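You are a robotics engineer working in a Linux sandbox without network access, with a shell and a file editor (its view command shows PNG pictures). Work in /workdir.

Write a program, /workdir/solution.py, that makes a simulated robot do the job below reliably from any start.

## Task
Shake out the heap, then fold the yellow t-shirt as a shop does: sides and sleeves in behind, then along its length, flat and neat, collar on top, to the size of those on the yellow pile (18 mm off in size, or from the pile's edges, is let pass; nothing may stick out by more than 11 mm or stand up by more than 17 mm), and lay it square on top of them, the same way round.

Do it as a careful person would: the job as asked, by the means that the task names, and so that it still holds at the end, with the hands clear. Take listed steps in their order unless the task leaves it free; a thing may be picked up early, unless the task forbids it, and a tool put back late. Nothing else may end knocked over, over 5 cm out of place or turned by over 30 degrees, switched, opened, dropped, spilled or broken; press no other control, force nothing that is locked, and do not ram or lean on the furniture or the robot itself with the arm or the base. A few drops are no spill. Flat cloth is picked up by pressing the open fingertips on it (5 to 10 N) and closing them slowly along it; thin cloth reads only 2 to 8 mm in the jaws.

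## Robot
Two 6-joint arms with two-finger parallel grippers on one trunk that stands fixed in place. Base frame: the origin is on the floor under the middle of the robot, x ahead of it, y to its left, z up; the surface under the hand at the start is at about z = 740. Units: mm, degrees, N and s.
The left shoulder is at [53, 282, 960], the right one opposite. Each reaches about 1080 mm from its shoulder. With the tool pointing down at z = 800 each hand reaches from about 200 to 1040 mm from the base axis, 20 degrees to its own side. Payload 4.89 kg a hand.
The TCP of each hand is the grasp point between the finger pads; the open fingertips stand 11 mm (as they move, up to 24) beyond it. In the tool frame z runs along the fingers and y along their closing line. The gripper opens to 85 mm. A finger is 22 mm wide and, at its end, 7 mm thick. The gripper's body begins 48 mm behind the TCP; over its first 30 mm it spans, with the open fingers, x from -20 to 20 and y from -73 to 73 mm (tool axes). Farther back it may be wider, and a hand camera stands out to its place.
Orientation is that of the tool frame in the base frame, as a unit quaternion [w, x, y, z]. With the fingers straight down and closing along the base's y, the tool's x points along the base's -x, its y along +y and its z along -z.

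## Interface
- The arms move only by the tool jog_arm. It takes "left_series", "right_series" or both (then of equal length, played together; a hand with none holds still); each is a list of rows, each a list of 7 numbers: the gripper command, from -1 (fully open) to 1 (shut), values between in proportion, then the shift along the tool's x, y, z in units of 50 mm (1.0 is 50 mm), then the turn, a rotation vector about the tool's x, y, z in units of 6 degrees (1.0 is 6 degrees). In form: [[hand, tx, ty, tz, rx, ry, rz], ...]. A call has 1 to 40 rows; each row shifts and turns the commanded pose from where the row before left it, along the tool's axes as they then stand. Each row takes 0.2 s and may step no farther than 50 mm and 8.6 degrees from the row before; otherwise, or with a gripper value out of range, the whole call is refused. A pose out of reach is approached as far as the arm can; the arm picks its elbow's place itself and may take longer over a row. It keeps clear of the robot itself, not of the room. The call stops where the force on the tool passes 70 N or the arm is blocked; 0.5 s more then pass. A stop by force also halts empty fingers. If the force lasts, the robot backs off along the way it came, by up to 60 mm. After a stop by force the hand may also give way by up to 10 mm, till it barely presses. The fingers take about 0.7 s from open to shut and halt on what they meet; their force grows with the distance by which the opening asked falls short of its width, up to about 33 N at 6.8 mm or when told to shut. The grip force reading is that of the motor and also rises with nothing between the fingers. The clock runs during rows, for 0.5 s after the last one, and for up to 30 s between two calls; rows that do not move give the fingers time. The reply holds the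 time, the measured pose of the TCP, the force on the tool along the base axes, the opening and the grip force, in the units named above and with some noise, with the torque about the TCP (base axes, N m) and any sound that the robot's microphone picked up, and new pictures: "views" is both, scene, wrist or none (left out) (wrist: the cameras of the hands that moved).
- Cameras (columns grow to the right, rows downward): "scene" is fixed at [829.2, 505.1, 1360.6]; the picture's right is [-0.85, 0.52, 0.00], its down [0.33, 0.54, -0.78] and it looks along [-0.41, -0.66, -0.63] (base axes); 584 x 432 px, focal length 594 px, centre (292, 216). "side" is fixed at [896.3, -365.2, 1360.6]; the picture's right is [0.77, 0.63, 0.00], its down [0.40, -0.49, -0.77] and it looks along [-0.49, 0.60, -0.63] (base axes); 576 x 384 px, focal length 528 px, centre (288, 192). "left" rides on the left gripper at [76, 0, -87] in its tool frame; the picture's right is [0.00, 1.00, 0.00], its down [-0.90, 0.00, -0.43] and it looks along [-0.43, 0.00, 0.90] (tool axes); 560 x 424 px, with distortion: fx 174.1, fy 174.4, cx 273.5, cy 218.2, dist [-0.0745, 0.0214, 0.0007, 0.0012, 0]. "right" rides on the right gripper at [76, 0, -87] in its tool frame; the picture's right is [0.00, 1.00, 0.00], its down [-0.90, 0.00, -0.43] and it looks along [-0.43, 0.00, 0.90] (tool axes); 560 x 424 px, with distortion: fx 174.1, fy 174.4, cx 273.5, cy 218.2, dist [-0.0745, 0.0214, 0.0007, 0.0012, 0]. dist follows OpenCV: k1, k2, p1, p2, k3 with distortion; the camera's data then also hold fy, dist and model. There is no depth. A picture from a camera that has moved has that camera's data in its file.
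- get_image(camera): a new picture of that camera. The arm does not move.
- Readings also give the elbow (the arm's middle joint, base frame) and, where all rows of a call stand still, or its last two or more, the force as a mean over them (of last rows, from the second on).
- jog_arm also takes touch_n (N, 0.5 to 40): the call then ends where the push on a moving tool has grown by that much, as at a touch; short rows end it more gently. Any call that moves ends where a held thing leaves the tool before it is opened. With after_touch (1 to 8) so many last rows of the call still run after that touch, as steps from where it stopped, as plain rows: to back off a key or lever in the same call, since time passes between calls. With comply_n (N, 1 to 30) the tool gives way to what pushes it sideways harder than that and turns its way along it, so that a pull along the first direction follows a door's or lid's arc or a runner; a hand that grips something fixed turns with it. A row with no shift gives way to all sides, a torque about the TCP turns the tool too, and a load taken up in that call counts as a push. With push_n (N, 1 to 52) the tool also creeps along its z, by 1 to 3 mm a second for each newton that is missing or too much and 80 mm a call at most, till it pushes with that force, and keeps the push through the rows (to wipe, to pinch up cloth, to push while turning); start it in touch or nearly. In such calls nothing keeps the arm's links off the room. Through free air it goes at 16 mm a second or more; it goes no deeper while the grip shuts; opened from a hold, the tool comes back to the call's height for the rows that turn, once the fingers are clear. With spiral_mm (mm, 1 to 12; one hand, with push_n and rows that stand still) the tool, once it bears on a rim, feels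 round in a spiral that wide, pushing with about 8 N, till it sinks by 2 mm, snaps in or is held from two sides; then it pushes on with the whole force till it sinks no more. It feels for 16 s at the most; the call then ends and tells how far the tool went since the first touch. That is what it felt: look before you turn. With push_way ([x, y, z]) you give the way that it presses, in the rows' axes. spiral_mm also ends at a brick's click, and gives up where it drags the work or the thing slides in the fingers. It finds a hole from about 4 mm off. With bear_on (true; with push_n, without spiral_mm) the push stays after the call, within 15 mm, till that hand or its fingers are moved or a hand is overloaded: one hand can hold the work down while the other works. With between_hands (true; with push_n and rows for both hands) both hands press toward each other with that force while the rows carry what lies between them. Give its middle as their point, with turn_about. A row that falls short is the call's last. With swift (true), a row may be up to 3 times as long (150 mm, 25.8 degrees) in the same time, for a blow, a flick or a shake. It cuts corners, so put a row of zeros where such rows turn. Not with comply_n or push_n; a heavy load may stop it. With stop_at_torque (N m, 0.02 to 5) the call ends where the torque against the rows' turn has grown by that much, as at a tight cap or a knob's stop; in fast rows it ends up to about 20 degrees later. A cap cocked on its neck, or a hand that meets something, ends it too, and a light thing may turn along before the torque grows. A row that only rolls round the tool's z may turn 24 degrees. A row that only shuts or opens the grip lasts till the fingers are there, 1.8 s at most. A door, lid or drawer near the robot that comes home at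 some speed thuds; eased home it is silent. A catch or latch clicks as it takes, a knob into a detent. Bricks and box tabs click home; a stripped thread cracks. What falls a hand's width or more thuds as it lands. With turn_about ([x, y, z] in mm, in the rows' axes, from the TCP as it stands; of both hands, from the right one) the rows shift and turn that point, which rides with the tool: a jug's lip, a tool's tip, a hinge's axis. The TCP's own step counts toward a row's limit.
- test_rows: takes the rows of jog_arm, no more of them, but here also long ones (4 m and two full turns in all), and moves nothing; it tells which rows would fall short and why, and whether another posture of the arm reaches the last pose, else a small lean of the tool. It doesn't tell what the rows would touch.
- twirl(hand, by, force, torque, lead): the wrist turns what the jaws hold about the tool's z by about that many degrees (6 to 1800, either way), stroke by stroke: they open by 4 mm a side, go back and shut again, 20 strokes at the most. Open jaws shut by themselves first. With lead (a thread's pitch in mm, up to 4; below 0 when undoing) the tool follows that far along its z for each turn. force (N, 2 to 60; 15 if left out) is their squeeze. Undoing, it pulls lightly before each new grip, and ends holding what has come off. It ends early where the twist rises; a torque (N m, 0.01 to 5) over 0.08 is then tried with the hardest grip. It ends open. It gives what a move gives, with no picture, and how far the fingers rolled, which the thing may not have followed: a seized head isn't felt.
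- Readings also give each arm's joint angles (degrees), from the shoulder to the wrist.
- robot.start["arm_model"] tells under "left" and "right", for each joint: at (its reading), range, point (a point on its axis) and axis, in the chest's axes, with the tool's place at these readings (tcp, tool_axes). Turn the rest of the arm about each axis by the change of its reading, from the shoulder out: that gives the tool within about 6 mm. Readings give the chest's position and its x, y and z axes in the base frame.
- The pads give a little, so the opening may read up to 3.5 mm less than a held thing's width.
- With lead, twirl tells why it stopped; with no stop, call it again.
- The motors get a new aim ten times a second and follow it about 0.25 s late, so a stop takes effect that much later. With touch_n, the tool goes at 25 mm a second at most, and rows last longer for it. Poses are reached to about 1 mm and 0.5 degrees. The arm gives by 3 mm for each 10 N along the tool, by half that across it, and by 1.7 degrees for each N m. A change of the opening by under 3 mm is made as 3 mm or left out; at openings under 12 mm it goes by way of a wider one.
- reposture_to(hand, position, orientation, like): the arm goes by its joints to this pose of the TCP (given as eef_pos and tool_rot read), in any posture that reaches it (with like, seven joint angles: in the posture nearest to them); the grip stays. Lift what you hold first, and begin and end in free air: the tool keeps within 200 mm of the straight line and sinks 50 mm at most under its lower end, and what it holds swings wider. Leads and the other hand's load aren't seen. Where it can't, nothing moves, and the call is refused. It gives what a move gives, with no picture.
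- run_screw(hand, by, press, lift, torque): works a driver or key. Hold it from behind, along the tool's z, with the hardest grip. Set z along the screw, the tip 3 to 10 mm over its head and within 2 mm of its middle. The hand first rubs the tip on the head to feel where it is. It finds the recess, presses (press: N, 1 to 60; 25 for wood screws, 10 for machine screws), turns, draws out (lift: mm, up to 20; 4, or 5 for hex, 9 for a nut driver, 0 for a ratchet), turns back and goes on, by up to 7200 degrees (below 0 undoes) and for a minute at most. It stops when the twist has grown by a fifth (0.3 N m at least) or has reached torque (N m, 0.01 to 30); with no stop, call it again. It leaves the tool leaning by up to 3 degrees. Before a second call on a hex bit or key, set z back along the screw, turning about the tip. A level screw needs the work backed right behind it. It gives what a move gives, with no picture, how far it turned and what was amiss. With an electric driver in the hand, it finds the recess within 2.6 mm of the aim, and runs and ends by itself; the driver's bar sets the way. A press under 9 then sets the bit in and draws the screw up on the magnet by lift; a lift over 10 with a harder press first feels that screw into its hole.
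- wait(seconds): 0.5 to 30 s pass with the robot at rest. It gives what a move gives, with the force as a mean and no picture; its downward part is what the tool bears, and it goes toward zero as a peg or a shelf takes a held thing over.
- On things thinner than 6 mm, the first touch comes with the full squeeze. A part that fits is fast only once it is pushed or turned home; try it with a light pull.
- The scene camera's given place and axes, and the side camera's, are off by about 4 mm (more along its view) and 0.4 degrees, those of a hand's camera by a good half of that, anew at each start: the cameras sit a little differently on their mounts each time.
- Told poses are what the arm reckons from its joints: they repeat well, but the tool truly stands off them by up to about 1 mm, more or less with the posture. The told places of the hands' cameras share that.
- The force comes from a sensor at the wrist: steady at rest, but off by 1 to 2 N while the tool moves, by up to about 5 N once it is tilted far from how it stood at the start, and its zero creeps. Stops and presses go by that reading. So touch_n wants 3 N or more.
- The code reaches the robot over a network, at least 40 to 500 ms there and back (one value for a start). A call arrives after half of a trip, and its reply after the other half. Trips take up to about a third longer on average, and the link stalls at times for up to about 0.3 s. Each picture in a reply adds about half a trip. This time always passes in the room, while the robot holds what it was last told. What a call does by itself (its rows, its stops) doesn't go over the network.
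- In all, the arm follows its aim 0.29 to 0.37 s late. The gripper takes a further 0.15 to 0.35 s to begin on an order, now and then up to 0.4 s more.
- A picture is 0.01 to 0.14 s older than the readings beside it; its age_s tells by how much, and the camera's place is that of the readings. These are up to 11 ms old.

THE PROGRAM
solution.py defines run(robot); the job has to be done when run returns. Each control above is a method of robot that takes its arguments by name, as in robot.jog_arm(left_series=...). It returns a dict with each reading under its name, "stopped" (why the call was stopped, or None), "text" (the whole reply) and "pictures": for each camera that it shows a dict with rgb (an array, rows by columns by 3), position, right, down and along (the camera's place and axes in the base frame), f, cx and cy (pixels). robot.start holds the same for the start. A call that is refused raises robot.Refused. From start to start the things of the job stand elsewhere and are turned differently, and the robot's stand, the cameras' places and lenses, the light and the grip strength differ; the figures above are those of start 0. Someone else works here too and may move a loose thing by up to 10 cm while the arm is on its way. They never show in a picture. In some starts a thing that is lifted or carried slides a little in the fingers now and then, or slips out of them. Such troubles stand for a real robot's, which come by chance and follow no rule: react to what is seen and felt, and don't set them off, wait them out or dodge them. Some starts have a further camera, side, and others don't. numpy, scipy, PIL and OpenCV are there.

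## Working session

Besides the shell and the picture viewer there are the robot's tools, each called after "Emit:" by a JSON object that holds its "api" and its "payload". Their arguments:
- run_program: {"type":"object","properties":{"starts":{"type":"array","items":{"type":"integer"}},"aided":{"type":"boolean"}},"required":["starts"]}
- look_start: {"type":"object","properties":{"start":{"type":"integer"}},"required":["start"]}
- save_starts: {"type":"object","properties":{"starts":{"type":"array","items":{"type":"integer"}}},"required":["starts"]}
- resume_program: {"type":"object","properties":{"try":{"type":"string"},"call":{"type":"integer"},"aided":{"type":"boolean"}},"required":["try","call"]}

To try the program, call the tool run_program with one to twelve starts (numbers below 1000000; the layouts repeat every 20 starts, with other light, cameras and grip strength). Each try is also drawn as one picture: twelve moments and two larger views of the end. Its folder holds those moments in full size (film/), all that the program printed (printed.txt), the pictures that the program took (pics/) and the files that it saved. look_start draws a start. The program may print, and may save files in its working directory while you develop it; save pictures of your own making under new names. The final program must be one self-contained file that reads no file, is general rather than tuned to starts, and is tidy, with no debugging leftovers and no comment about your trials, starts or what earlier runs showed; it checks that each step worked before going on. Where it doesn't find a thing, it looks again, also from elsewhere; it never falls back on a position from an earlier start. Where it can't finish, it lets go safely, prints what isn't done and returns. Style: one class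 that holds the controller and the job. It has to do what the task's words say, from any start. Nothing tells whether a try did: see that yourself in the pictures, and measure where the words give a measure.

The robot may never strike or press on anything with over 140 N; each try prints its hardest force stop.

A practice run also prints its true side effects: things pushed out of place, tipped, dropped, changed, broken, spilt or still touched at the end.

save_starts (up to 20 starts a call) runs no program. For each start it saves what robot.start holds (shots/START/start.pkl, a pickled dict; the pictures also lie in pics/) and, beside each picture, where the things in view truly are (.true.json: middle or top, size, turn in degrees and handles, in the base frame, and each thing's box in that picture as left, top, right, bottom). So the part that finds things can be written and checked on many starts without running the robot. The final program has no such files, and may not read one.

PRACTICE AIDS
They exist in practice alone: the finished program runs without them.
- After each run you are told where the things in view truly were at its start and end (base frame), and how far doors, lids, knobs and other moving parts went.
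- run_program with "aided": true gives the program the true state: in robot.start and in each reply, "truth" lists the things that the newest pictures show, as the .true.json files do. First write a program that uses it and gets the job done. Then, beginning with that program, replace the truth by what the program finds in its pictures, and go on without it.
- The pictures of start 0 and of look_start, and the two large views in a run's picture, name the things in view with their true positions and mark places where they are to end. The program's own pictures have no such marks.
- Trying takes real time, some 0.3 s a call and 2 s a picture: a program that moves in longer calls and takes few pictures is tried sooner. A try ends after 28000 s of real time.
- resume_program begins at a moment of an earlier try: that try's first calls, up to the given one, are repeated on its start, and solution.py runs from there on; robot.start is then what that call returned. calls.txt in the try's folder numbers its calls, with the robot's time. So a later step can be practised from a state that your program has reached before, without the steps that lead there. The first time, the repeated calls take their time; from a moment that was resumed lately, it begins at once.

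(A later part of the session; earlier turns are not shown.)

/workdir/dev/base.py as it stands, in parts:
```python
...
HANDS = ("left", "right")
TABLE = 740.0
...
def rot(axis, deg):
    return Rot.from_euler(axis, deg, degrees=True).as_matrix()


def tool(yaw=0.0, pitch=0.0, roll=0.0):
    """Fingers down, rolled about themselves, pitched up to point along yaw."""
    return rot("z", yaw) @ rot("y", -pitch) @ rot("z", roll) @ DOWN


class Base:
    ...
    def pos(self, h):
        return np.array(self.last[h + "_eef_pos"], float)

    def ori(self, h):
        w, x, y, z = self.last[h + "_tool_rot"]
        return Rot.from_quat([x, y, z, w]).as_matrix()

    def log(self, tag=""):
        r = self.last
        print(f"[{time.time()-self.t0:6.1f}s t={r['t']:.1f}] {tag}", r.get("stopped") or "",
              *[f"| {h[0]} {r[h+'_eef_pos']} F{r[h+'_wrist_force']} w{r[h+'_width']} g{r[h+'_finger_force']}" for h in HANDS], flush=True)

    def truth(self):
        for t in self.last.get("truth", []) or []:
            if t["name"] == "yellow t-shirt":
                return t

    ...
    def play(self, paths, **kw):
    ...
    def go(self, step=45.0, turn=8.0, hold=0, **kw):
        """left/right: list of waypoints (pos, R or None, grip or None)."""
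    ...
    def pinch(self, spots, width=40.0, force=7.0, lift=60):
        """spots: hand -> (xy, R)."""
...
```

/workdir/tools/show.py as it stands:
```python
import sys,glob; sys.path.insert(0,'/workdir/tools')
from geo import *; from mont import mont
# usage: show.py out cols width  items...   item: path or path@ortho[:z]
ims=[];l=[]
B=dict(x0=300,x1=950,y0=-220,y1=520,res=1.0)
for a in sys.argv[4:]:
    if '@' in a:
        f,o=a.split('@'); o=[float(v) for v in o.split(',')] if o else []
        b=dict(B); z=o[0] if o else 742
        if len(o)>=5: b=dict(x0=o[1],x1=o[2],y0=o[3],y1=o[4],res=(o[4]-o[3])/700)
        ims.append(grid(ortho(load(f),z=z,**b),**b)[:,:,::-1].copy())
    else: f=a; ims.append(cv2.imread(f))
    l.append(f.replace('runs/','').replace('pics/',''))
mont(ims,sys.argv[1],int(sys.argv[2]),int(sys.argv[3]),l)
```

View /workdir/runs/006_start10/film.png

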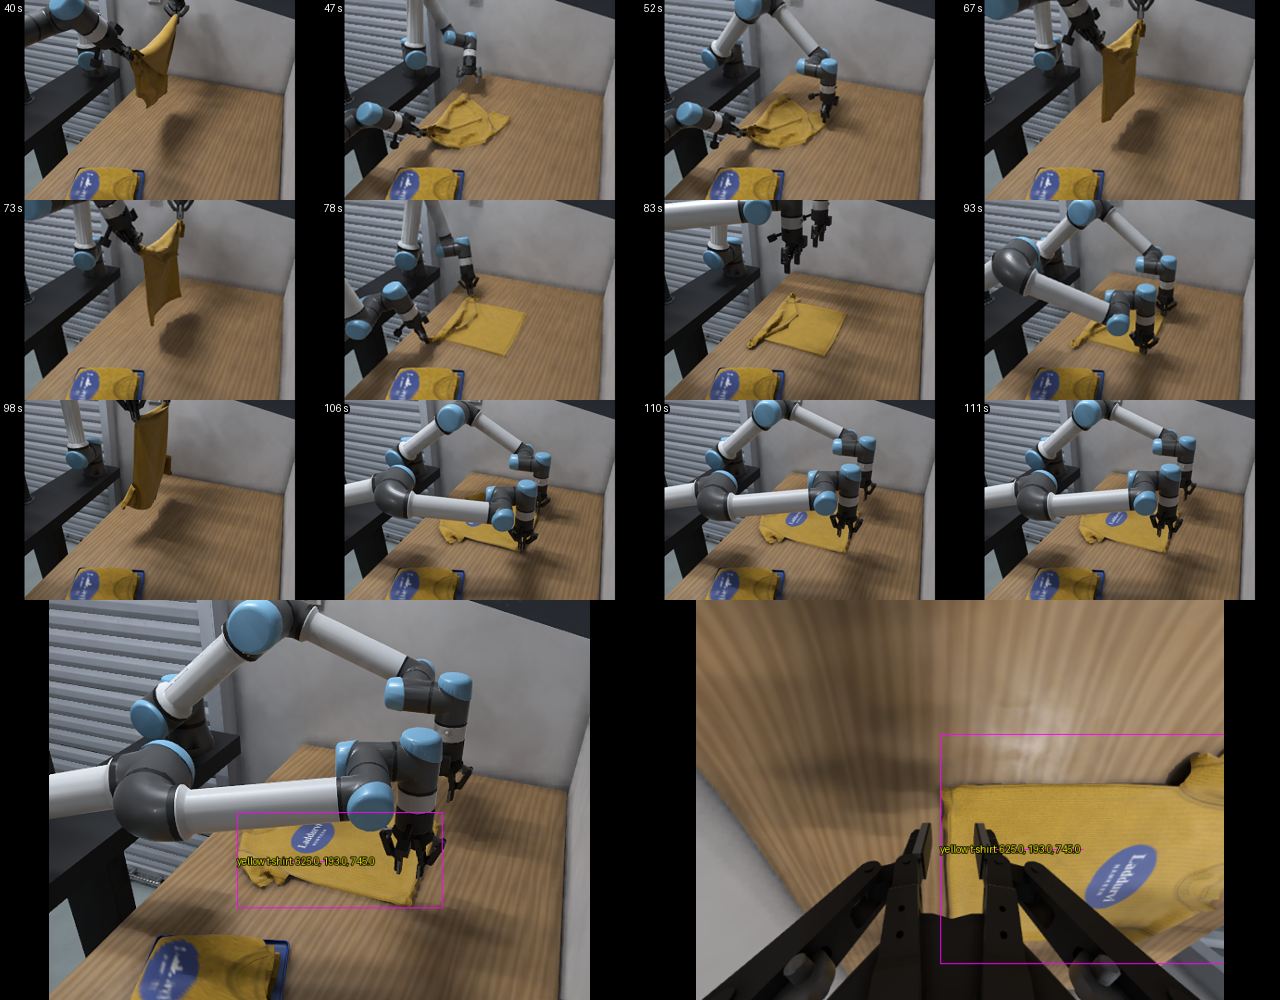

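```bash
cd /workdir; cat > dev/e5.py <<'E'

def run(robot):
    b = Base(robot)
    b.go(left=([620, 330, 1120], tool(), -1), right=([620, 50, 1120], tool(), -1), views="wrist"); b.log("look")
    b.go(left=([520, 400, 900], tool(), -1), right=([520, -20, 900], tool(), -1), views="wrist"); b.log("look")
    b.go(left=([520, 300, 1000], tool(), -1), right=([600, -330, 960], tool(), -1), views="wrist"); b.log("look")
E
cat dev/base.py dev/e5.py > solution.py
```

```text
(no output)
```

Emit:
{"api": "resume_program", "payload": {"try": "006_start10", "call": 35, "aided": true}}

```text
start 10: the program ran to its end; ended at 120 s after 3 calls; force stops 0; side effects: none; picture: runs/007_start10/film.png
truly, at the start (base frame, mm): yellow t-shirt middle [609.0, 40.0, 775.0], its own corners (two of the hem, then the upper outer ends) [[690.0, 35.0, 742.0], [614.0, 17.0, 741.0], [592.0, 138.0, 741.0], [670.0, -33.0, 744.0]], the middle of its top edge [518.0, 93.0, 741.0], 17% lying open; folded yellow t-shirt middle [588.0, -332.0, 775.0], turned -70.0 degrees; folded yellow t-shirt middle [597.0, -321.0, 754.0], turned -72.0 degrees; t-shirt tray middle [592.0, -328.0, 746.0], turned -71.0 degrees
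truly, at the end (base frame, mm): yellow t-shirt middle [625.0, 193.0, 745.0], its own corners (two of the hem, then the upper outer ends) [[874.0, 21.0, 744.0], [870.0, 359.0, 751.0], [538.0, 386.0, 741.0], [536.0, -27.0, 750.0]], the middle of its top edge [404.0, 196.0, 742.0], 91% lying open; folded yellow t-shirt middle [588.0, -332.0, 775.0], turned -70.0 degrees; folded yellow t-shirt middle [597.0, -321.0, 754.0], turned -72.0 degrees; t-shirt tray middle [592.0, -328.0, 746.0], turned -71.0 degrees
[   4.7s t=114.1] look  | l [620.9, 329.7, 1121.6] F[0.3, 0.8, -0.2] w85.1 g0.1 | r [619.5, 49.2, 1121.1] F[0.0, -0.1, 0.4] w85.1 g0.1
[   8.0s t=116.6] look  | l [520.2, 399.8, 900.2] F[0.1, 0.3, -0.3] w85.1 g0.0 | r [519.3, -19.7, 900.5] F[0.0, -0.1, 0.4] w85.1 g0.0
[  12.0s t=119.4] look  | l [520.7, 299.4, 999.2] F[0.3, 0.9, -0.6] w85.1 g0.0 | r [599.7, -329.7, 960.5] F[-0.4, -0.3, -0.3] w85.1 g0.0
```

```bash
cd /workdir; R=$(ls -d runs/* | tail -1); P=$R/pics; ls $P | grep png | tr '\n' ' ';  python3 tools/show.py tmp/m.png 3 620 $(ls $P/*_left.png | sed -n '2p')@ $(ls $P/*_right.png | sed -n '2p')@ $(ls $P/*_left.png | sed -n '3p') $(ls $P/*_right.png | sed -n '3p') $(ls $P/*_right.png | sed -n '4p')  $(ls $P/*_right.png | sed -n '4p')@785,420,760,-500,-160
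```

```text
055_left.png 055_right.png 055_scene.png 056_left.png 056_right.png 057_left.png 057_right.png 059_left.png 059_right.png 
```

View /workdir/tmp/m.png

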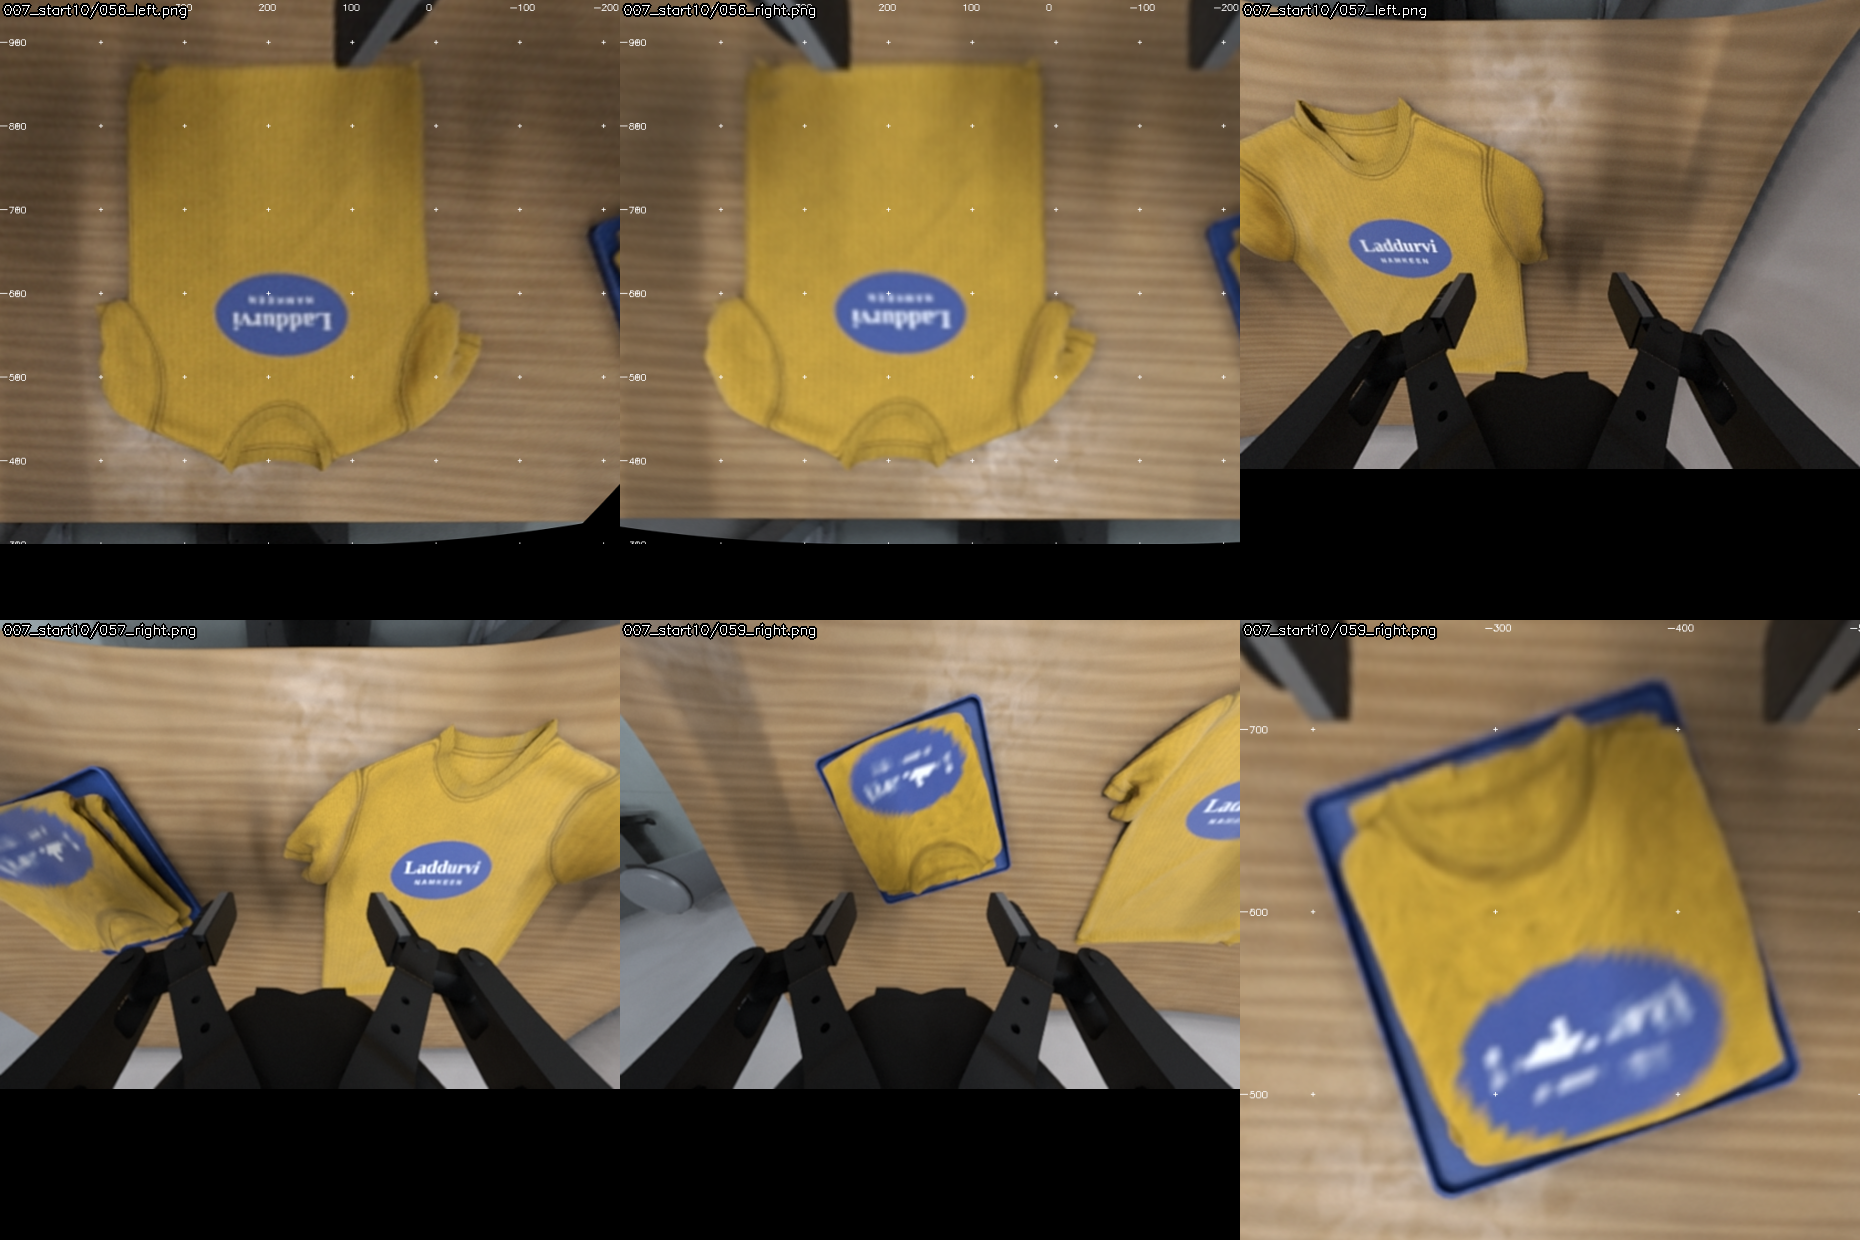

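```bash
cd /workdir; cat >> tools/kin.py <<'E'

def links(h,p,R):
    """closed form: returns stretch, elbow, wrist1, wrist2, wrist3, q5"""
    s=1 if h=='left' else -1
    base=np.array([60,420*s,960.])
    W=np.asarray(p,float)-242*R[:,2]
    d=(W-base)[:2]; r=np.linalg.norm(d)
    a=np.arctan2(d[1],d[0])+s*np.arcsin(min(133/r,1))
    e=np.array([np.cos(a),np.sin(a),0]); n=np.array([-np.sin(a),np.cos(a),0])
    ax=np.cross(R[:,2],n); sn=np.linalg.norm(ax); ax/=sn
    w2=W-100*ax; w1=w2+s*127*n
    u,v=(w1-base)@e,w1[2]-base[2]; D=np.hypot(u,v)
    c=np.clip((425**2+D*D-392**2)/(2*425*D),-1,1); t=np.arctan2(v,u)+np.arccos(c)
    el=base+425*(np.cos(t)*e+np.array([0,0,np.sin(t)]))
    return D,el,w1,w2,W,np.degrees(np.arcsin(sn))
E
python3 -c "
import sys; sys.path.insert(0,'tools')
from kin import *
np.set_printoptions(precision=0,suppress=True)
print(links('right',(850,34,772),tool(0,0,90)))
print(links('left',(494,389,1108),tool(-70,63)))
for h,y in (('left',330),('right',50)):
  for x,z,p in ((600,1260,30),(860,1230,30),(860,1230,45),(860,1230,60),(420,772,45),(420,772,30),(420,772,60)):
    print(h,x,z,p,links(h,(x,y,z),tool(0,p)))
"
cat > dev/e6.py <<'E'

def run(robot):
    b = Base(robot)
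    b.go(left=([440, 330, 900], tool(0, 0, -90), 0), right=([440, 50, 900], tool(0, 0, 90), 0))
    b.pinch({"left": (np.array([447, 325]), tool(0, 0, -110)), "right": (np.array([446, 45]), tool(0, 0, 110))})
    d = np.linalg.norm(b.pos("left") - b.pos("right")) + 8; c = 170
    def both(x, z, p=0):
        return ([x, c + d / 2, z], tool(0, p, -90)), ([x, c - d / 2, z], tool(0, p, 90))
    def seq(*w):
        w = [both(*a) for a in w]
        return dict(left=[a[0] for a in w], right=[a[1] for a in w])
    b.go(**seq((490, 900), (660, 1240, 45)), views="both", hold=1)
    b.log("up"); print(b.truth())
    pl, pr = b.pos("left"), b.pos("right")
    s = [[0, 0, 0], [50, 0, 60], [-50, 0, -20], [50, 0, 60], [-50, 0, -20], [0, 0, 0], [0, 0, 0], [0, 0, 0]]
    b.play({"left": [(pl + a, b.ori("left"), 1) for a in s], "right": [(pr + a, b.ori("right"), 1) for a in s]}, swift=True, views="both"); b.log("shaken"); print(b.truth())
    b.go(**seq((880, 1215, 60), (820, 1140, 55), (470, 800, 35), (410, 772, 35)), views="both"); b.log("laid"); print(b.truth())
    b.go(left=(None, None, 0.4), right=(None, None, 0.4), views="wrist")
    b.go(left=[(b.pos("left") + [-40, 0, 50],), ([620, 330, 1120], tool(), -1)], right=[(b.pos("right") + [-40, 0, 50],), ([620, 50, 1120], tool(), -1)], views="both"); b.log("look"); print(b.truth())
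E
cat dev/base.py dev/e6.py > solution.py
```

```text
(np.float64(803.2200451125615), array([ 444., -269., 1063.]), array([ 803., -121., 1014.]), array([ 757.,   -3., 1014.]), array([ 850.,   34., 1014.]), np.float64(90.0))
(np.float64(439.26713284860836), array([   3.,  363., 1377.]), array([ 276.,  627., 1282.]), array([ 366.,  537., 1282.]), array([ 420.,  592., 1218.]), np.float64(36.10781988063089))
left 600 1260 30 (np.float64(560.5644639076415), array([  -9.,  413., 1379.]), array([ 380.,  447., 1420.]), array([ 393.,  321., 1420.]), array([ 479.,  330., 1470.]), np.float64(87.02543525113852))
left 860 1230 30 (np.float64(726.0348262544758), array([ 256.,  433., 1337.]), array([ 644.,  451., 1390.]), array([ 653.,  324., 1390.]), array([ 739.,  330., 1440.]), np.float64(88.17778032439857))
left 860 1230 45 (np.float64(663.4921869006087), array([ 219.,  431., 1354.]), array([ 610.,  452., 1330.]), array([ 618.,  325., 1330.]), array([ 689.,  330., 1401.]), np.float64(87.21501796122323))
left 860 1230 60 (np.float64(613.0827319577375), array([ 211.,  431., 1357.]), array([ 591.,  453., 1264.]), array([ 600.,  326., 1264.]), array([ 650.,  330., 1351.]), np.float64(86.36348636217751))
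left 420 772 45 (np.float64(124.65867167447895), array([ 441.,  515., 1122.]), array([149., 436., 873.]), array([179., 313., 873.]), array([249., 330., 943.]), np.float64(80.15543008315957))
left 420 772 30 (np.float64(133.94477074362922), array([ 301.,  466., 1307.]), array([190., 439., 932.]), array([214., 314., 932.]), array([299., 330., 982.]), np.float64(84.64867488153247))
left 420 772 60 (np.float64(164.61973670652404), array([463., 555., 956.]), array([121., 434., 808.]), array([161., 314., 808.]), array([210., 330., 893.]), np.float64(74.08400672241481))
right 600 1260 30 (np.float64(702.7131264031226), array([ 172., -339., 1362.]), array([ 481., -106., 1427.]), array([ 406.,   -3., 1427.]), array([ 479.,   50., 1470.]), np.float64(72.87120145287894))
right 860 1230 30 (np.float64(845.7930412337384), array([ 390., -263., 1178.]), array([ 713., -103., 1393.]), array([ 659.,   12., 1393.]), array([ 739.,   50., 1440.]), np.float64(77.60528458852839))
right 860 1230 45 (np.float64(793.1285104230103), array([ 344., -275., 1242.]), array([ 680.,  -97., 1335.]), array([ 622.,   16., 1335.]), array([ 689.,   50., 1401.]), np.float64(71.2622186422671))
right 860 1230 60 (np.float64(753.5274321881157), array([ 320., -279., 1265.]), array([ 662.,  -88., 1267.]), array([ 602.,   24., 1267.]), array([ 650.,   50., 1351.]), np.float64(65.70035508545264))
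right 420 772 45 (np.float64(408.9270675547957), array([ 237., -186., 1268.]), array([298., -95., 891.]), array([197., -18., 891.]), array([249.,  50., 943.]), np.float64(55.677196452440114))
right 420 772 30 (np.float64(417.0853404709498), array([ 228., -231., 1302.]), array([ 332., -104.,  946.]), array([237., -20., 946.]), array([299.,  50., 982.]), np.float64(68.03079441272614))
right 420 772 60 (np.float64(425.1677102347882), array([ 249., -134., 1211.]), array([277., -80., 824.]), array([171., -10., 824.]), array([210.,  50., 893.]), np.float64(43.68512553861236))
```

```bash
cd /workdir; sed -i 's/(470, 800, 35), (410, 772, 35)/(470, 800, 20), (410, 770, 12)/; s/\[-40, 0, 50\]/[-15, 0, 60]/g' dev/e6.py; cat dev/base.py dev/e6.py > solution.py; cat > tools/last.sh <<'E'
#!/bin/bash
# usage: last.sh cols width spec...   spec: cam:index[@ortho]  (index python style)
cd /workdir; R=${RUN:-$(ls -d runs/* | tail -1)}; P=$R/pics; cols=$1; w=$2; shift 2
args=$(python3 - "$P" "$@" <<'P'
import sys,glob
P=sys.argv[1]
for s in sys.argv[2:]:
    o=''
    if '@' in s: s,o=s.split('@'); o='@'+o
    c,i=s.split(':')
    try: print(sorted(glob.glob(f'{P}/*_{c}.png'))[int(i)]+o)
    except IndexError: pass
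P
)
python3 tools/show.py tmp/m.png $cols $w $args; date
E
chmod +x tools/last.sh
```

```text
(no output)
```

Emit:
{"api": "resume_program", "payload": {"try": "006_start10", "call": 35, "aided": true}}

```text
start 10: the program ran to its end; ended at 140 s after 8 calls; force stops 0; side effects: none; picture: runs/008_start10/film.png
truly, at the start (base frame, mm): yellow t-shirt middle [609.0, 40.0, 775.0], its own corners (two of the hem, then the upper outer ends) [[690.0, 35.0, 742.0], [614.0, 17.0, 741.0], [592.0, 138.0, 741.0], [670.0, -33.0, 744.0]], the middle of its top edge [518.0, 93.0, 741.0], 17% lying open; folded yellow t-shirt middle [588.0, -332.0, 775.0], turned -70.0 degrees; folded yellow t-shirt middle [597.0, -321.0, 754.0], turned -72.0 degrees; t-shirt tray middle [592.0, -328.0, 746.0], turned -71.0 degrees
truly, at the end (base frame, mm): yellow t-shirt middle [587.0, 182.0, 744.0], its own corners (two of the hem, then the upper outer ends) [[843.0, 17.0, 743.0], [837.0, 354.0, 755.0], [492.0, 366.0, 741.0], [491.0, -65.0, 754.0]], the middle of its top edge [371.0, 181.0, 742.0], 94% lying open
[   7.7s t=116.0] above  | l [447.0, 324.5, 768.1] F[0.7, 0.6, 0.2] w40.0 g0.0 | r [445.6, 44.9, 768.6] F[-0.3, -0.1, 0.2] w39.2 g0.0
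[  32.2s t=119.8] pinched  | l [447.7, 324.8, 766.1] F[1.3, -0.3, 6.3] w3.3 g21.7 | r [446.1, 45.6, 766.2] F[1.0, 0.0, 6.8] w2.2 g21.3
[  58.4s t=123.9] up  | l [663.5, 313.5, 1235.8] F[0.3, -0.3, -0.1] w3.3 g21.2 | r [660.4, 26.4, 1236.7] F[-2.3, 1.3, -2.0] w2.2 g20.9
{'name': 'yellow t-shirt', 'centre': [692.0, 184.0, 1049.0], 'corners': [[673.0, -29.0, 1080.0], [702.0, -27.0, 1106.0], [754.0, 343.0, 817.0], [638.0, 355.0, 1113.0]], 'top_z': 1235.0, 'own_corners': [[737.0, 27.0, 803.0], [758.0, 330.0, 809.0], [638.0, 355.0, 1113.0], [704.0, 12.0, 1132.0]], 'lies_open': 0.18, 'neck': [641.0, 182.0, 1206.0]}
[  78.0s t=127.0] shaken  | l [663.6, 313.0, 1235.4] F[0.8, 0.7, -0.1] w3.3 g21.6 | r [660.2, 26.1, 1236.6] F[-1.9, 1.0, -1.2] w2.2 g21.1
{'name': 'yellow t-shirt', 'centre': [688.0, 183.0, 1047.0], 'corners': [[653.0, 363.0, 1111.0], [663.0, -23.0, 1075.0], [718.0, -11.0, 1121.0], [742.0, 343.0, 815.0]], 'top_z': 1236.0, 'own_corners': [[723.0, 28.0, 797.0], [743.0, 329.0, 806.0], [653.0, 363.0, 1111.0], [711.0, -2.0, 1130.0]], 'lies_open': 0.16, 'neck': [643.0, 181.0, 1206.0]}
[ 111.0s t=132.7] laid  | l [411.5, 313.6, 769.1] F[0.7, -0.4, -0.4] w3.3 g21.0 | r [411.7, 27.2, 769.6] F[-0.5, 0.7, -0.2] w2.2 g21.2
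{'name': 'yellow t-shirt', 'centre': [587.0, 183.0, 745.0], 'corners': [[431.0, 379.0, 743.0], [476.0, -67.0, 751.0], [843.0, 17.0, 744.0], [838.0, 362.0, 749.0]], 'top_z': 773.0, 'own_corners': [[843.0, 17.0, 744.0], [837.0, 354.0, 755.0], [492.0, 366.0, 741.0], [491.0, -65.0, 754.0]], 'lies_open': 0.93, 'neck': [375.0, 182.0, 742.0]}
[ 131.5s t=139.0] look  | l [619.8, 329.1, 1119.9] F[-0.1, 0.8, 0.1] w84.7 g0.0 | r [619.8, 49.8, 1119.8] F[0.1, -0.2, -0.2] w85.1 g0.0
{'name': 'yellow t-shirt', 'centre': [587.0, 182.0, 744.0], 'corners': [[430.0, 378.0, 744.0], [476.0, -67.0, 751.0], [843.0, 17.0, 743.0], [838.0, 362.0, 749.0]], 'top_z': 773.0, 'own_corners': [[843.0, 17.0, 743.0], [837.0, 354.0, 755.0], [492.0, 366.0, 741.0], [491.0, -65.0, 754.0]], 'lies_open': 0.94, 'neck': [371.0, 181.0, 742.0]}
```

```bash
cd /workdir; tools/last.sh 3 560 left:1 scene:1 scene:2 scene:3 left:-2 left:-1@
```

```text
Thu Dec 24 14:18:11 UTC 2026
```

View /workdir/tmp/m.png

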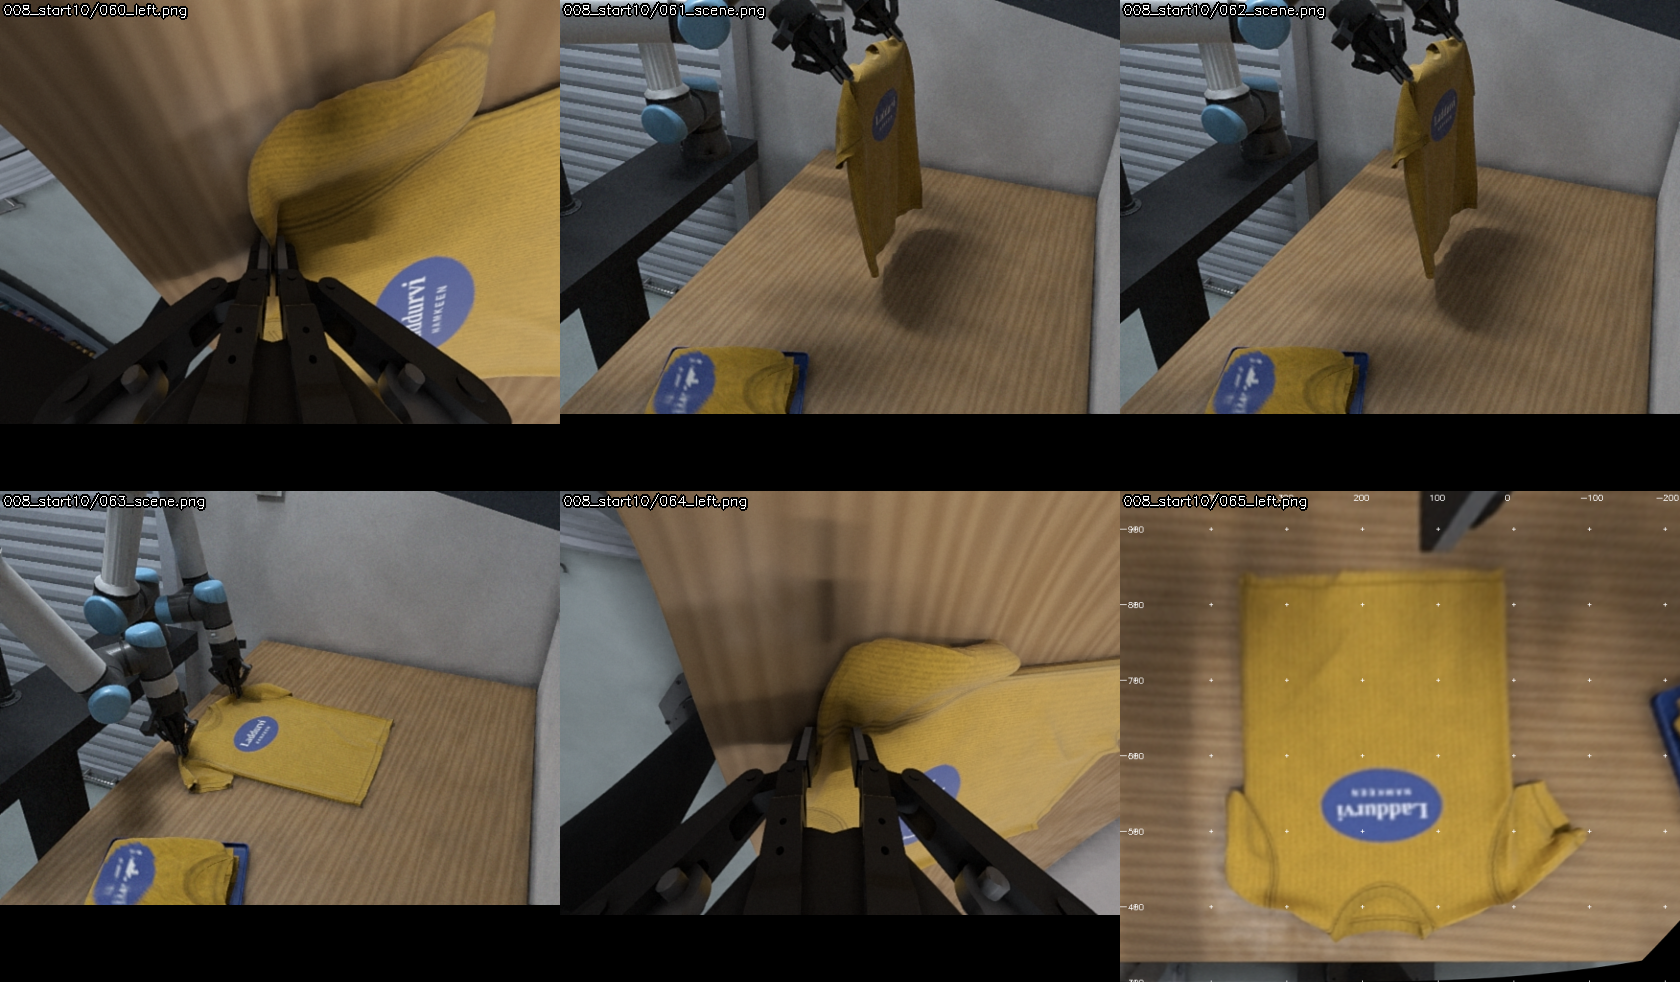

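```bash
cd /workdir; cat > dev/e7.py <<'E'

def run(robot):
    b = Base(robot)
    b.go(left=([420, 330, 900], tool(0, 0, -90), 0), right=([420, 50, 900], tool(0, 0, 90), 0))
    b.pinch({"left": (np.array([413, 325]), tool(0, 0, -100)), "right": (np.array([414, 32]), tool(0, 0, 100))})
    d = np.linalg.norm(b.pos("left") - b.pos("right")) + 4; c = 170
    def both(x, z, p=0, r=90):
        return ([x, c + d / 2, z], tool(0, p, -r)), ([x, c - d / 2, z], tool(0, p, r))
    def seq(*w):
        w = [both(*a) for a in w]
        return dict(left=[a[0] for a in w], right=[a[1] for a in w])
    b.go(**seq((460, 920, 0, 150), (600, 1240, 10, 150)), views="both", hold=1)
    b.log("up"); print(b.truth())
    pl, pr = b.pos("left"), b.pos("right")
    s = [[0, 0, 0], [-70, 0, 40], [0, 0, -10], [-70, 0, 40], [0, 0, -10], [0, 0, 0], [0, 0, 0], [0, 0, 0]]
    b.play({"left": [(pl + a, b.ori("left"), 1) for a in s], "right": [(pr + a, b.ori("right"), 1) for a in s]}, swift=True, views="both"); b.log("shaken"); print(b.truth())
    b.go(**seq((880, 1210, 50, 150), (820, 1140, 35, 150), (560, 890, 0, 150)), views="both"); b.log("half"); print(b.truth())
    b.go(**seq((470, 800, 0, 130), (410, 770, 0, 100)), views="both"); b.log("laid"); print(b.truth())
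    b.go(left=(None, None, 0.4), right=(None, None, 0.4), views="wrist")
    b.go(left=[(b.pos("left") + [-15, 0, 60],), ([620, 330, 1120], tool(), -1)], right=[(b.pos("right") + [-15, 0, 60],), ([620, 50, 1120], tool(), -1)], views="both"); b.log("look"); print(b.truth())
E
cat dev/base.py dev/e7.py > solution.py; tail -1 runs/008_start10/calls.txt
```

```text
43 139.0 s jog_arm
```

Emit:
{"api": "resume_program", "payload": {"try": "008_start10", "call": 43, "aided": true}}

```text
start 10: the program ran to its end; ended at 171 s after 9 calls; force stops 0; side effects: none; picture: runs/009_start10/film.png
truly, at the start (base frame, mm): yellow t-shirt middle [609.0, 40.0, 775.0], its own corners (two of the hem, then the upper outer ends) [[690.0, 35.0, 742.0], [614.0, 17.0, 741.0], [592.0, 138.0, 741.0], [670.0, -33.0, 744.0]], the middle of its top edge [518.0, 93.0, 741.0], 17% lying open; folded yellow t-shirt middle [588.0, -332.0, 775.0], turned -70.0 degrees; folded yellow t-shirt middle [597.0, -321.0, 754.0], turned -72.0 degrees; t-shirt tray middle [592.0, -328.0, 746.0], turned -71.0 degrees
truly, at the end (base frame, mm): yellow t-shirt middle [572.0, 182.0, 744.0], its own corners (two of the hem, then the upper outer ends) [[825.0, 19.0, 743.0], [818.0, 357.0, 753.0], [494.0, 406.0, 753.0], [502.0, 29.0, 752.0]], the middle of its top edge [360.0, 176.0, 742.0], 91% lying open
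 24.9s t=148.2] pinched  | l [414.4, 325.6, 766.2] F[1.9, 1.2, 6.9] w3.3 g20.8 | r [415.0, 32.3, 766.1] F[0.3, 0.0, 7.4] w2.2 g24.8
[  51.1s t=152.7] up  | l [601.0, 318.3, 1235.9] F[0.1, -1.0, -0.6] w3.3 g21.4 | r [598.9, 21.9, 1236.8] F[-1.1, 1.0, -0.8] w2.2 g25.4
{'name': 'yellow t-shirt', 'centre': [621.0, 177.0, 1051.0], 'corners': [[607.0, -5.0, 1115.0], [657.0, -24.0, 1108.0], [660.0, 367.0, 1089.0], [594.0, 367.0, 1141.0]], 'top_z': 1234.0, 'own_corners': [[677.0, 22.0, 804.0], [695.0, 300.0, 812.0], [594.0, 367.0, 1141.0], [662.0, 9.0, 1140.0]], 'lies_open': 0.2, 'neck': [554.0, 173.0, 1210.0]}
[  67.7s t=155.7] shaken  | l [600.9, 318.4, 1235.9] F[0.3, -0.4, 0.0] w3.3 g21.2 | r [599.4, 21.7, 1236.5] F[-1.3, 1.4, -0.6] w2.2 g25.0
{'name': 'yellow t-shirt', 'centre': [615.0, 179.0, 1050.0], 'corners': [[604.0, 384.0, 1127.0], [606.0, 2.0, 1107.0], [659.0, 1.0, 1098.0], [662.0, 367.0, 1094.0]], 'top_z': 1234.0, 'own_corners': [[667.0, 29.0, 800.0], [668.0, 295.0, 807.0], [613.0, 392.0, 1145.0], [640.0, 34.0, 1134.0]], 'lies_open': 0.17, 'neck': [555.0, 173.0, 1210.0]}
[  98.4s t=161.1] half  | l [562.1, 317.9, 889.7] F[0.9, -0.6, -0.5] w3.3 g20.7 | r [560.6, 21.7, 889.9] F[0.1, 1.1, -0.1] w2.2 g25.1
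{'name': 'yellow t-shirt', 'centre': [679.0, 179.0, 780.0], 'corners': [[582.0, 377.0, 770.0], [539.0, 34.0, 870.0], [916.0, 13.0, 743.0], [913.0, 359.0, 747.0]], 'top_z': 891.0, 'own_corners': [[916.0, 13.0, 743.0], [912.0, 351.0, 753.0], [594.0, 381.0, 788.0], [617.0, 33.0, 789.0]], 'lies_open': 0.76, 'neck': [514.0, 173.0, 869.0]}
[ 113.6s t=164.0] laid  | l [409.6, 319.5, 770.3] F[1.0, 0.4, 0.3] w3.3 g21.0 | r [410.1, 20.5, 770.6] F[-0.1, 0.9, 0.2] w2.2 g24.9
{'name': 'yellow t-shirt', 'centre': [573.0, 180.0, 745.0], 'corners': [[429.0, 371.0, 750.0], [419.0, -8.0, 755.0], [827.0, 19.0, 743.0], [819.0, 365.0, 747.0]], 'top_z': 773.0, 'own_corners': [[827.0, 19.0, 743.0], [818.0, 357.0, 753.0], [494.0, 405.0, 753.0], [503.0, 24.0, 753.0]], 'lies_open': 0.9, 'neck': [364.0, 172.0, 742.0]}
[ 138.1s t=170.5] look  | l [621.8, 330.4, 1117.8] F[0.1, 0.9, -0.6] w85.1 g0.0 | r [620.5, 49.6, 1119.8] F[-1.0, 0.0, -0.3] w85.1 g0.1
{'name': 'yellow t-shirt', 'centre': [572.0, 182.0, 744.0], 'corners': [[412.0, 354.0, 752.0], [408.0, 7.0, 753.0], [825.0, 19.0, 743.0], [819.0, 365.0, 747.0]], 'top_z': 769.0, 'own_corners': [[825.0, 19.0, 743.0], [818.0, 357.0, 753.0], [494.0, 406.0, 753.0], [502.0, 29.0, 752.0]], 'lies_open': 0.91, 'neck': [360.0, 176.0, 742.0]}
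```

```bash
cd /workdir; tools/last.sh 3 560 scene:1 scene:2 scene:3 scene:4 left:-2 left:-1@
```

```text
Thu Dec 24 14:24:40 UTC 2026
```

View /workdir/tmp/m.png

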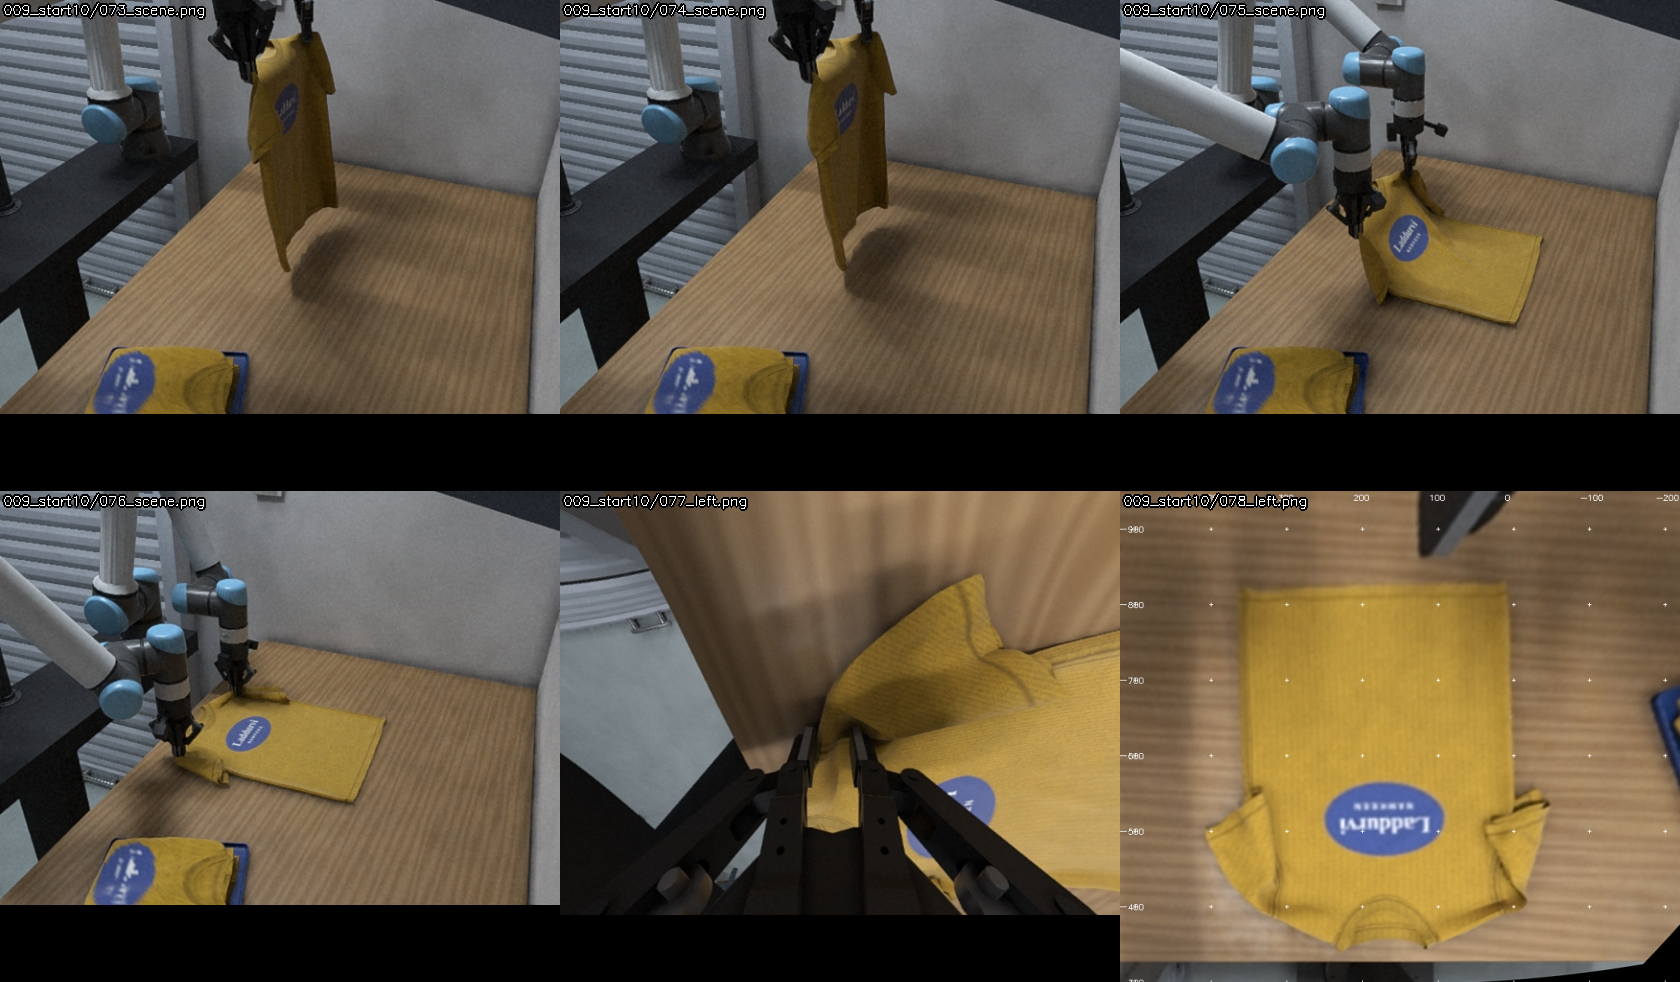

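```bash
cd /workdir; cat >> dev/base.py <<'E'


def unit(v):
    v = np.asarray(v, float)
    return v / np.linalg.norm(v)


def about(axis, deg):
    return Rot.from_rotvec(unit(axis) * np.radians(deg)).as_matrix()


def jaws(out, near_roll=0):
    """Tool down, closing along out (xy), roll nearest to near_roll."""
    a = np.degrees(np.arctan2(out[1], out[0])) - 90
    a = (a - near_roll + 90) % 180 - 90 + near_roll
    return tool(0, 0, a)


def edge_pinch(b, spots, width=32.0, force=7.0, lift=50, bite=None, views="wrist"):
    """spots: hand -> (edge xy, outward unit xy, R). The inner finger stays, the outer sweeps."""
    g = 1 - width / 42.5
    bite = width - 2 if bite is None else bite
    way = {}
    for h, (e, out, R) in spots.items():
        c = np.asarray(e) - np.asarray(out) * (bite - width / 2)
        way[h] = [([*c, TABLE + 23 + lift], R, g), ([*c, TABLE + 23 + 6],)]
    b.go(**way, step=40)
    series = {}
    for h, (e, out, R) in spots.items():
        d = -R.T @ np.r_[out, 0] * (width / 2 - 2) / 5 / 50
        series[h + "_series"] = [[g, 0, 0, 0, 0, 0, 0]] * 2 + [[g + (1 - g) * k / 5, *map(float, d), 0, 0, 0] for k in range(1, 6)] + [[1, 0.002, 0, 0, 0, 0, 0]]
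        b.grip[h] = 1.0
    b.last = b.robot.jog_arm(**series, push_n=force, views=views)
    b.log("pinched")


def fold_over(b, goals, tilt=50, rise=0.8, n=12, end_z=776, open_w=24, views="both"):
    """goals: hand -> fingertip xy at the end."""
    paths, back = {}, {}
    for h, q in goals.items():
        p0, R0 = b.pos(h), b.ori(h)
        t0 = p0 + 23 * R0[:, 2]
        d = np.r_[q, 0] - np.r_[t0[:2], 0]
        r = np.linalg.norm(d) / 2
        ax = np.cross([0, 0, 1], d)
        paths[h] = []
        for k in range(1, n + 1):
            a = np.pi * k / n
            R = about(ax, tilt * k / n) @ R0
            t = t0 + d * (1 - np.cos(a)) / 2 + [0, 0, rise * r * np.sin(a) + (end_z - 23 * np.cos(np.radians(tilt)) - t0[2]) * min(1, 2 * k / n)]
            paths[h].append((t - 23 * R[:, 2], R, 1.0))
        back[h] = [(paths[h][-1][0] - 25 * R[:, 2] + 8 * unit(d),), (paths[h][-1][0] - 60 * R[:, 2] + [0, 0, 40], R0)]
    b.play(paths, views=views); b.log("over")
    b.go(**{h: (None, None, 1 - open_w / 42.5) for h in goals}); b.log("open")
    b.go(**back, step=20); b.log("back")


def look(b, c=180):
    b.go(left=([600, c + 130, 1100], tool(), -1), right=([600, c - 130, 1100], tool(), -1), views="both"); b.log("look"); print(b.truth())
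E
cat > dev/e8.py <<'E'

def run(robot):
    b = Base(robot)
    c = 184; F = 105
    # right side, two hands
    b.go(left=([500, 100, 950], tool()), right=([780, -20, 950], tool()))
    edge_pinch(b, {"right": ([800, 11], [0, -1], tool()), "left": ([522, -42], [0, -1], tool())})
    tips = {h: b.pos(h)[:2] for h in HANDS}
    fold_over(b, {h: [p[0], 2 * (c - F) - p[1]] for h, p in tips.items()})
    look(b)
    # left side, one hand
    edge_pinch(b, {"left": ([495, 402], [0, 1], tool())})
    p = b.pos("left"); fold_over(b, {"left": [p[0], 2 * (c + F) - p[1]]}, views="wrist")
    b.go(left=([660, 330, 1000], tool()), views="both")
    edge_pinch(b, {"left": ([796, 360], [0, 1], tool())})
    p = b.pos("left"); fold_over(b, {"left": [p[0], 2 * (c + F) - p[1]]}, views="wrist")
    look(b)
E
cat dev/base.py dev/e8.py > solution.py; tail -1 runs/009_start10/calls.txt;  python3 -c "
import sys; sys.path.insert(0,'tools')
from kin import *
np.set_printoptions(precision=0,suppress=True)
print(links('left',(522,-28,765),tool()))
print(links('right',(800,25,765),tool()))
print(links('left',(522,190,776),rot('x',-50)@tool()))
print(links('right',(800,135,776),rot('x',-50)@tool()))
print(links('left',(800,230,776),rot('x',50)@tool()))
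"
```

```text
52 170.5 s jog_arm
(np.float64(531.7311533615972), array([ 282.,  280., 1294.]), array([ 505.,  133., 1007.]), array([ 437.,   25., 1007.]), array([ 522.,  -28., 1007.]), np.float64(90.0))
(np.float64(754.6566563802013), array([ 416., -275., 1141.]), array([ 755., -130., 1007.]), array([ 707.,  -13., 1007.]), array([ 800.,   25., 1007.]), np.float64(90.0))
(np.float64(347.28595927975636), array([ 275.,  462., 1324.]), array([402., 481., 954.]), array([426., 357., 954.]), array([522., 375., 932.]), np.float64(41.26880539861783))
(np.float64(957.9841707410885), array([ 396., -160.,  974.]), array([814., 170., 990.]), array([736., 271., 990.]), array([800., 320., 932.]), np.float64(52.70011327276312))
(np.float64(725.0252727683554), array([ 422.,  305., 1151.]), array([749., 194., 966.]), array([710.,  73., 966.]), array([800.,  45., 932.]), np.float64(43.12310571806964))
```

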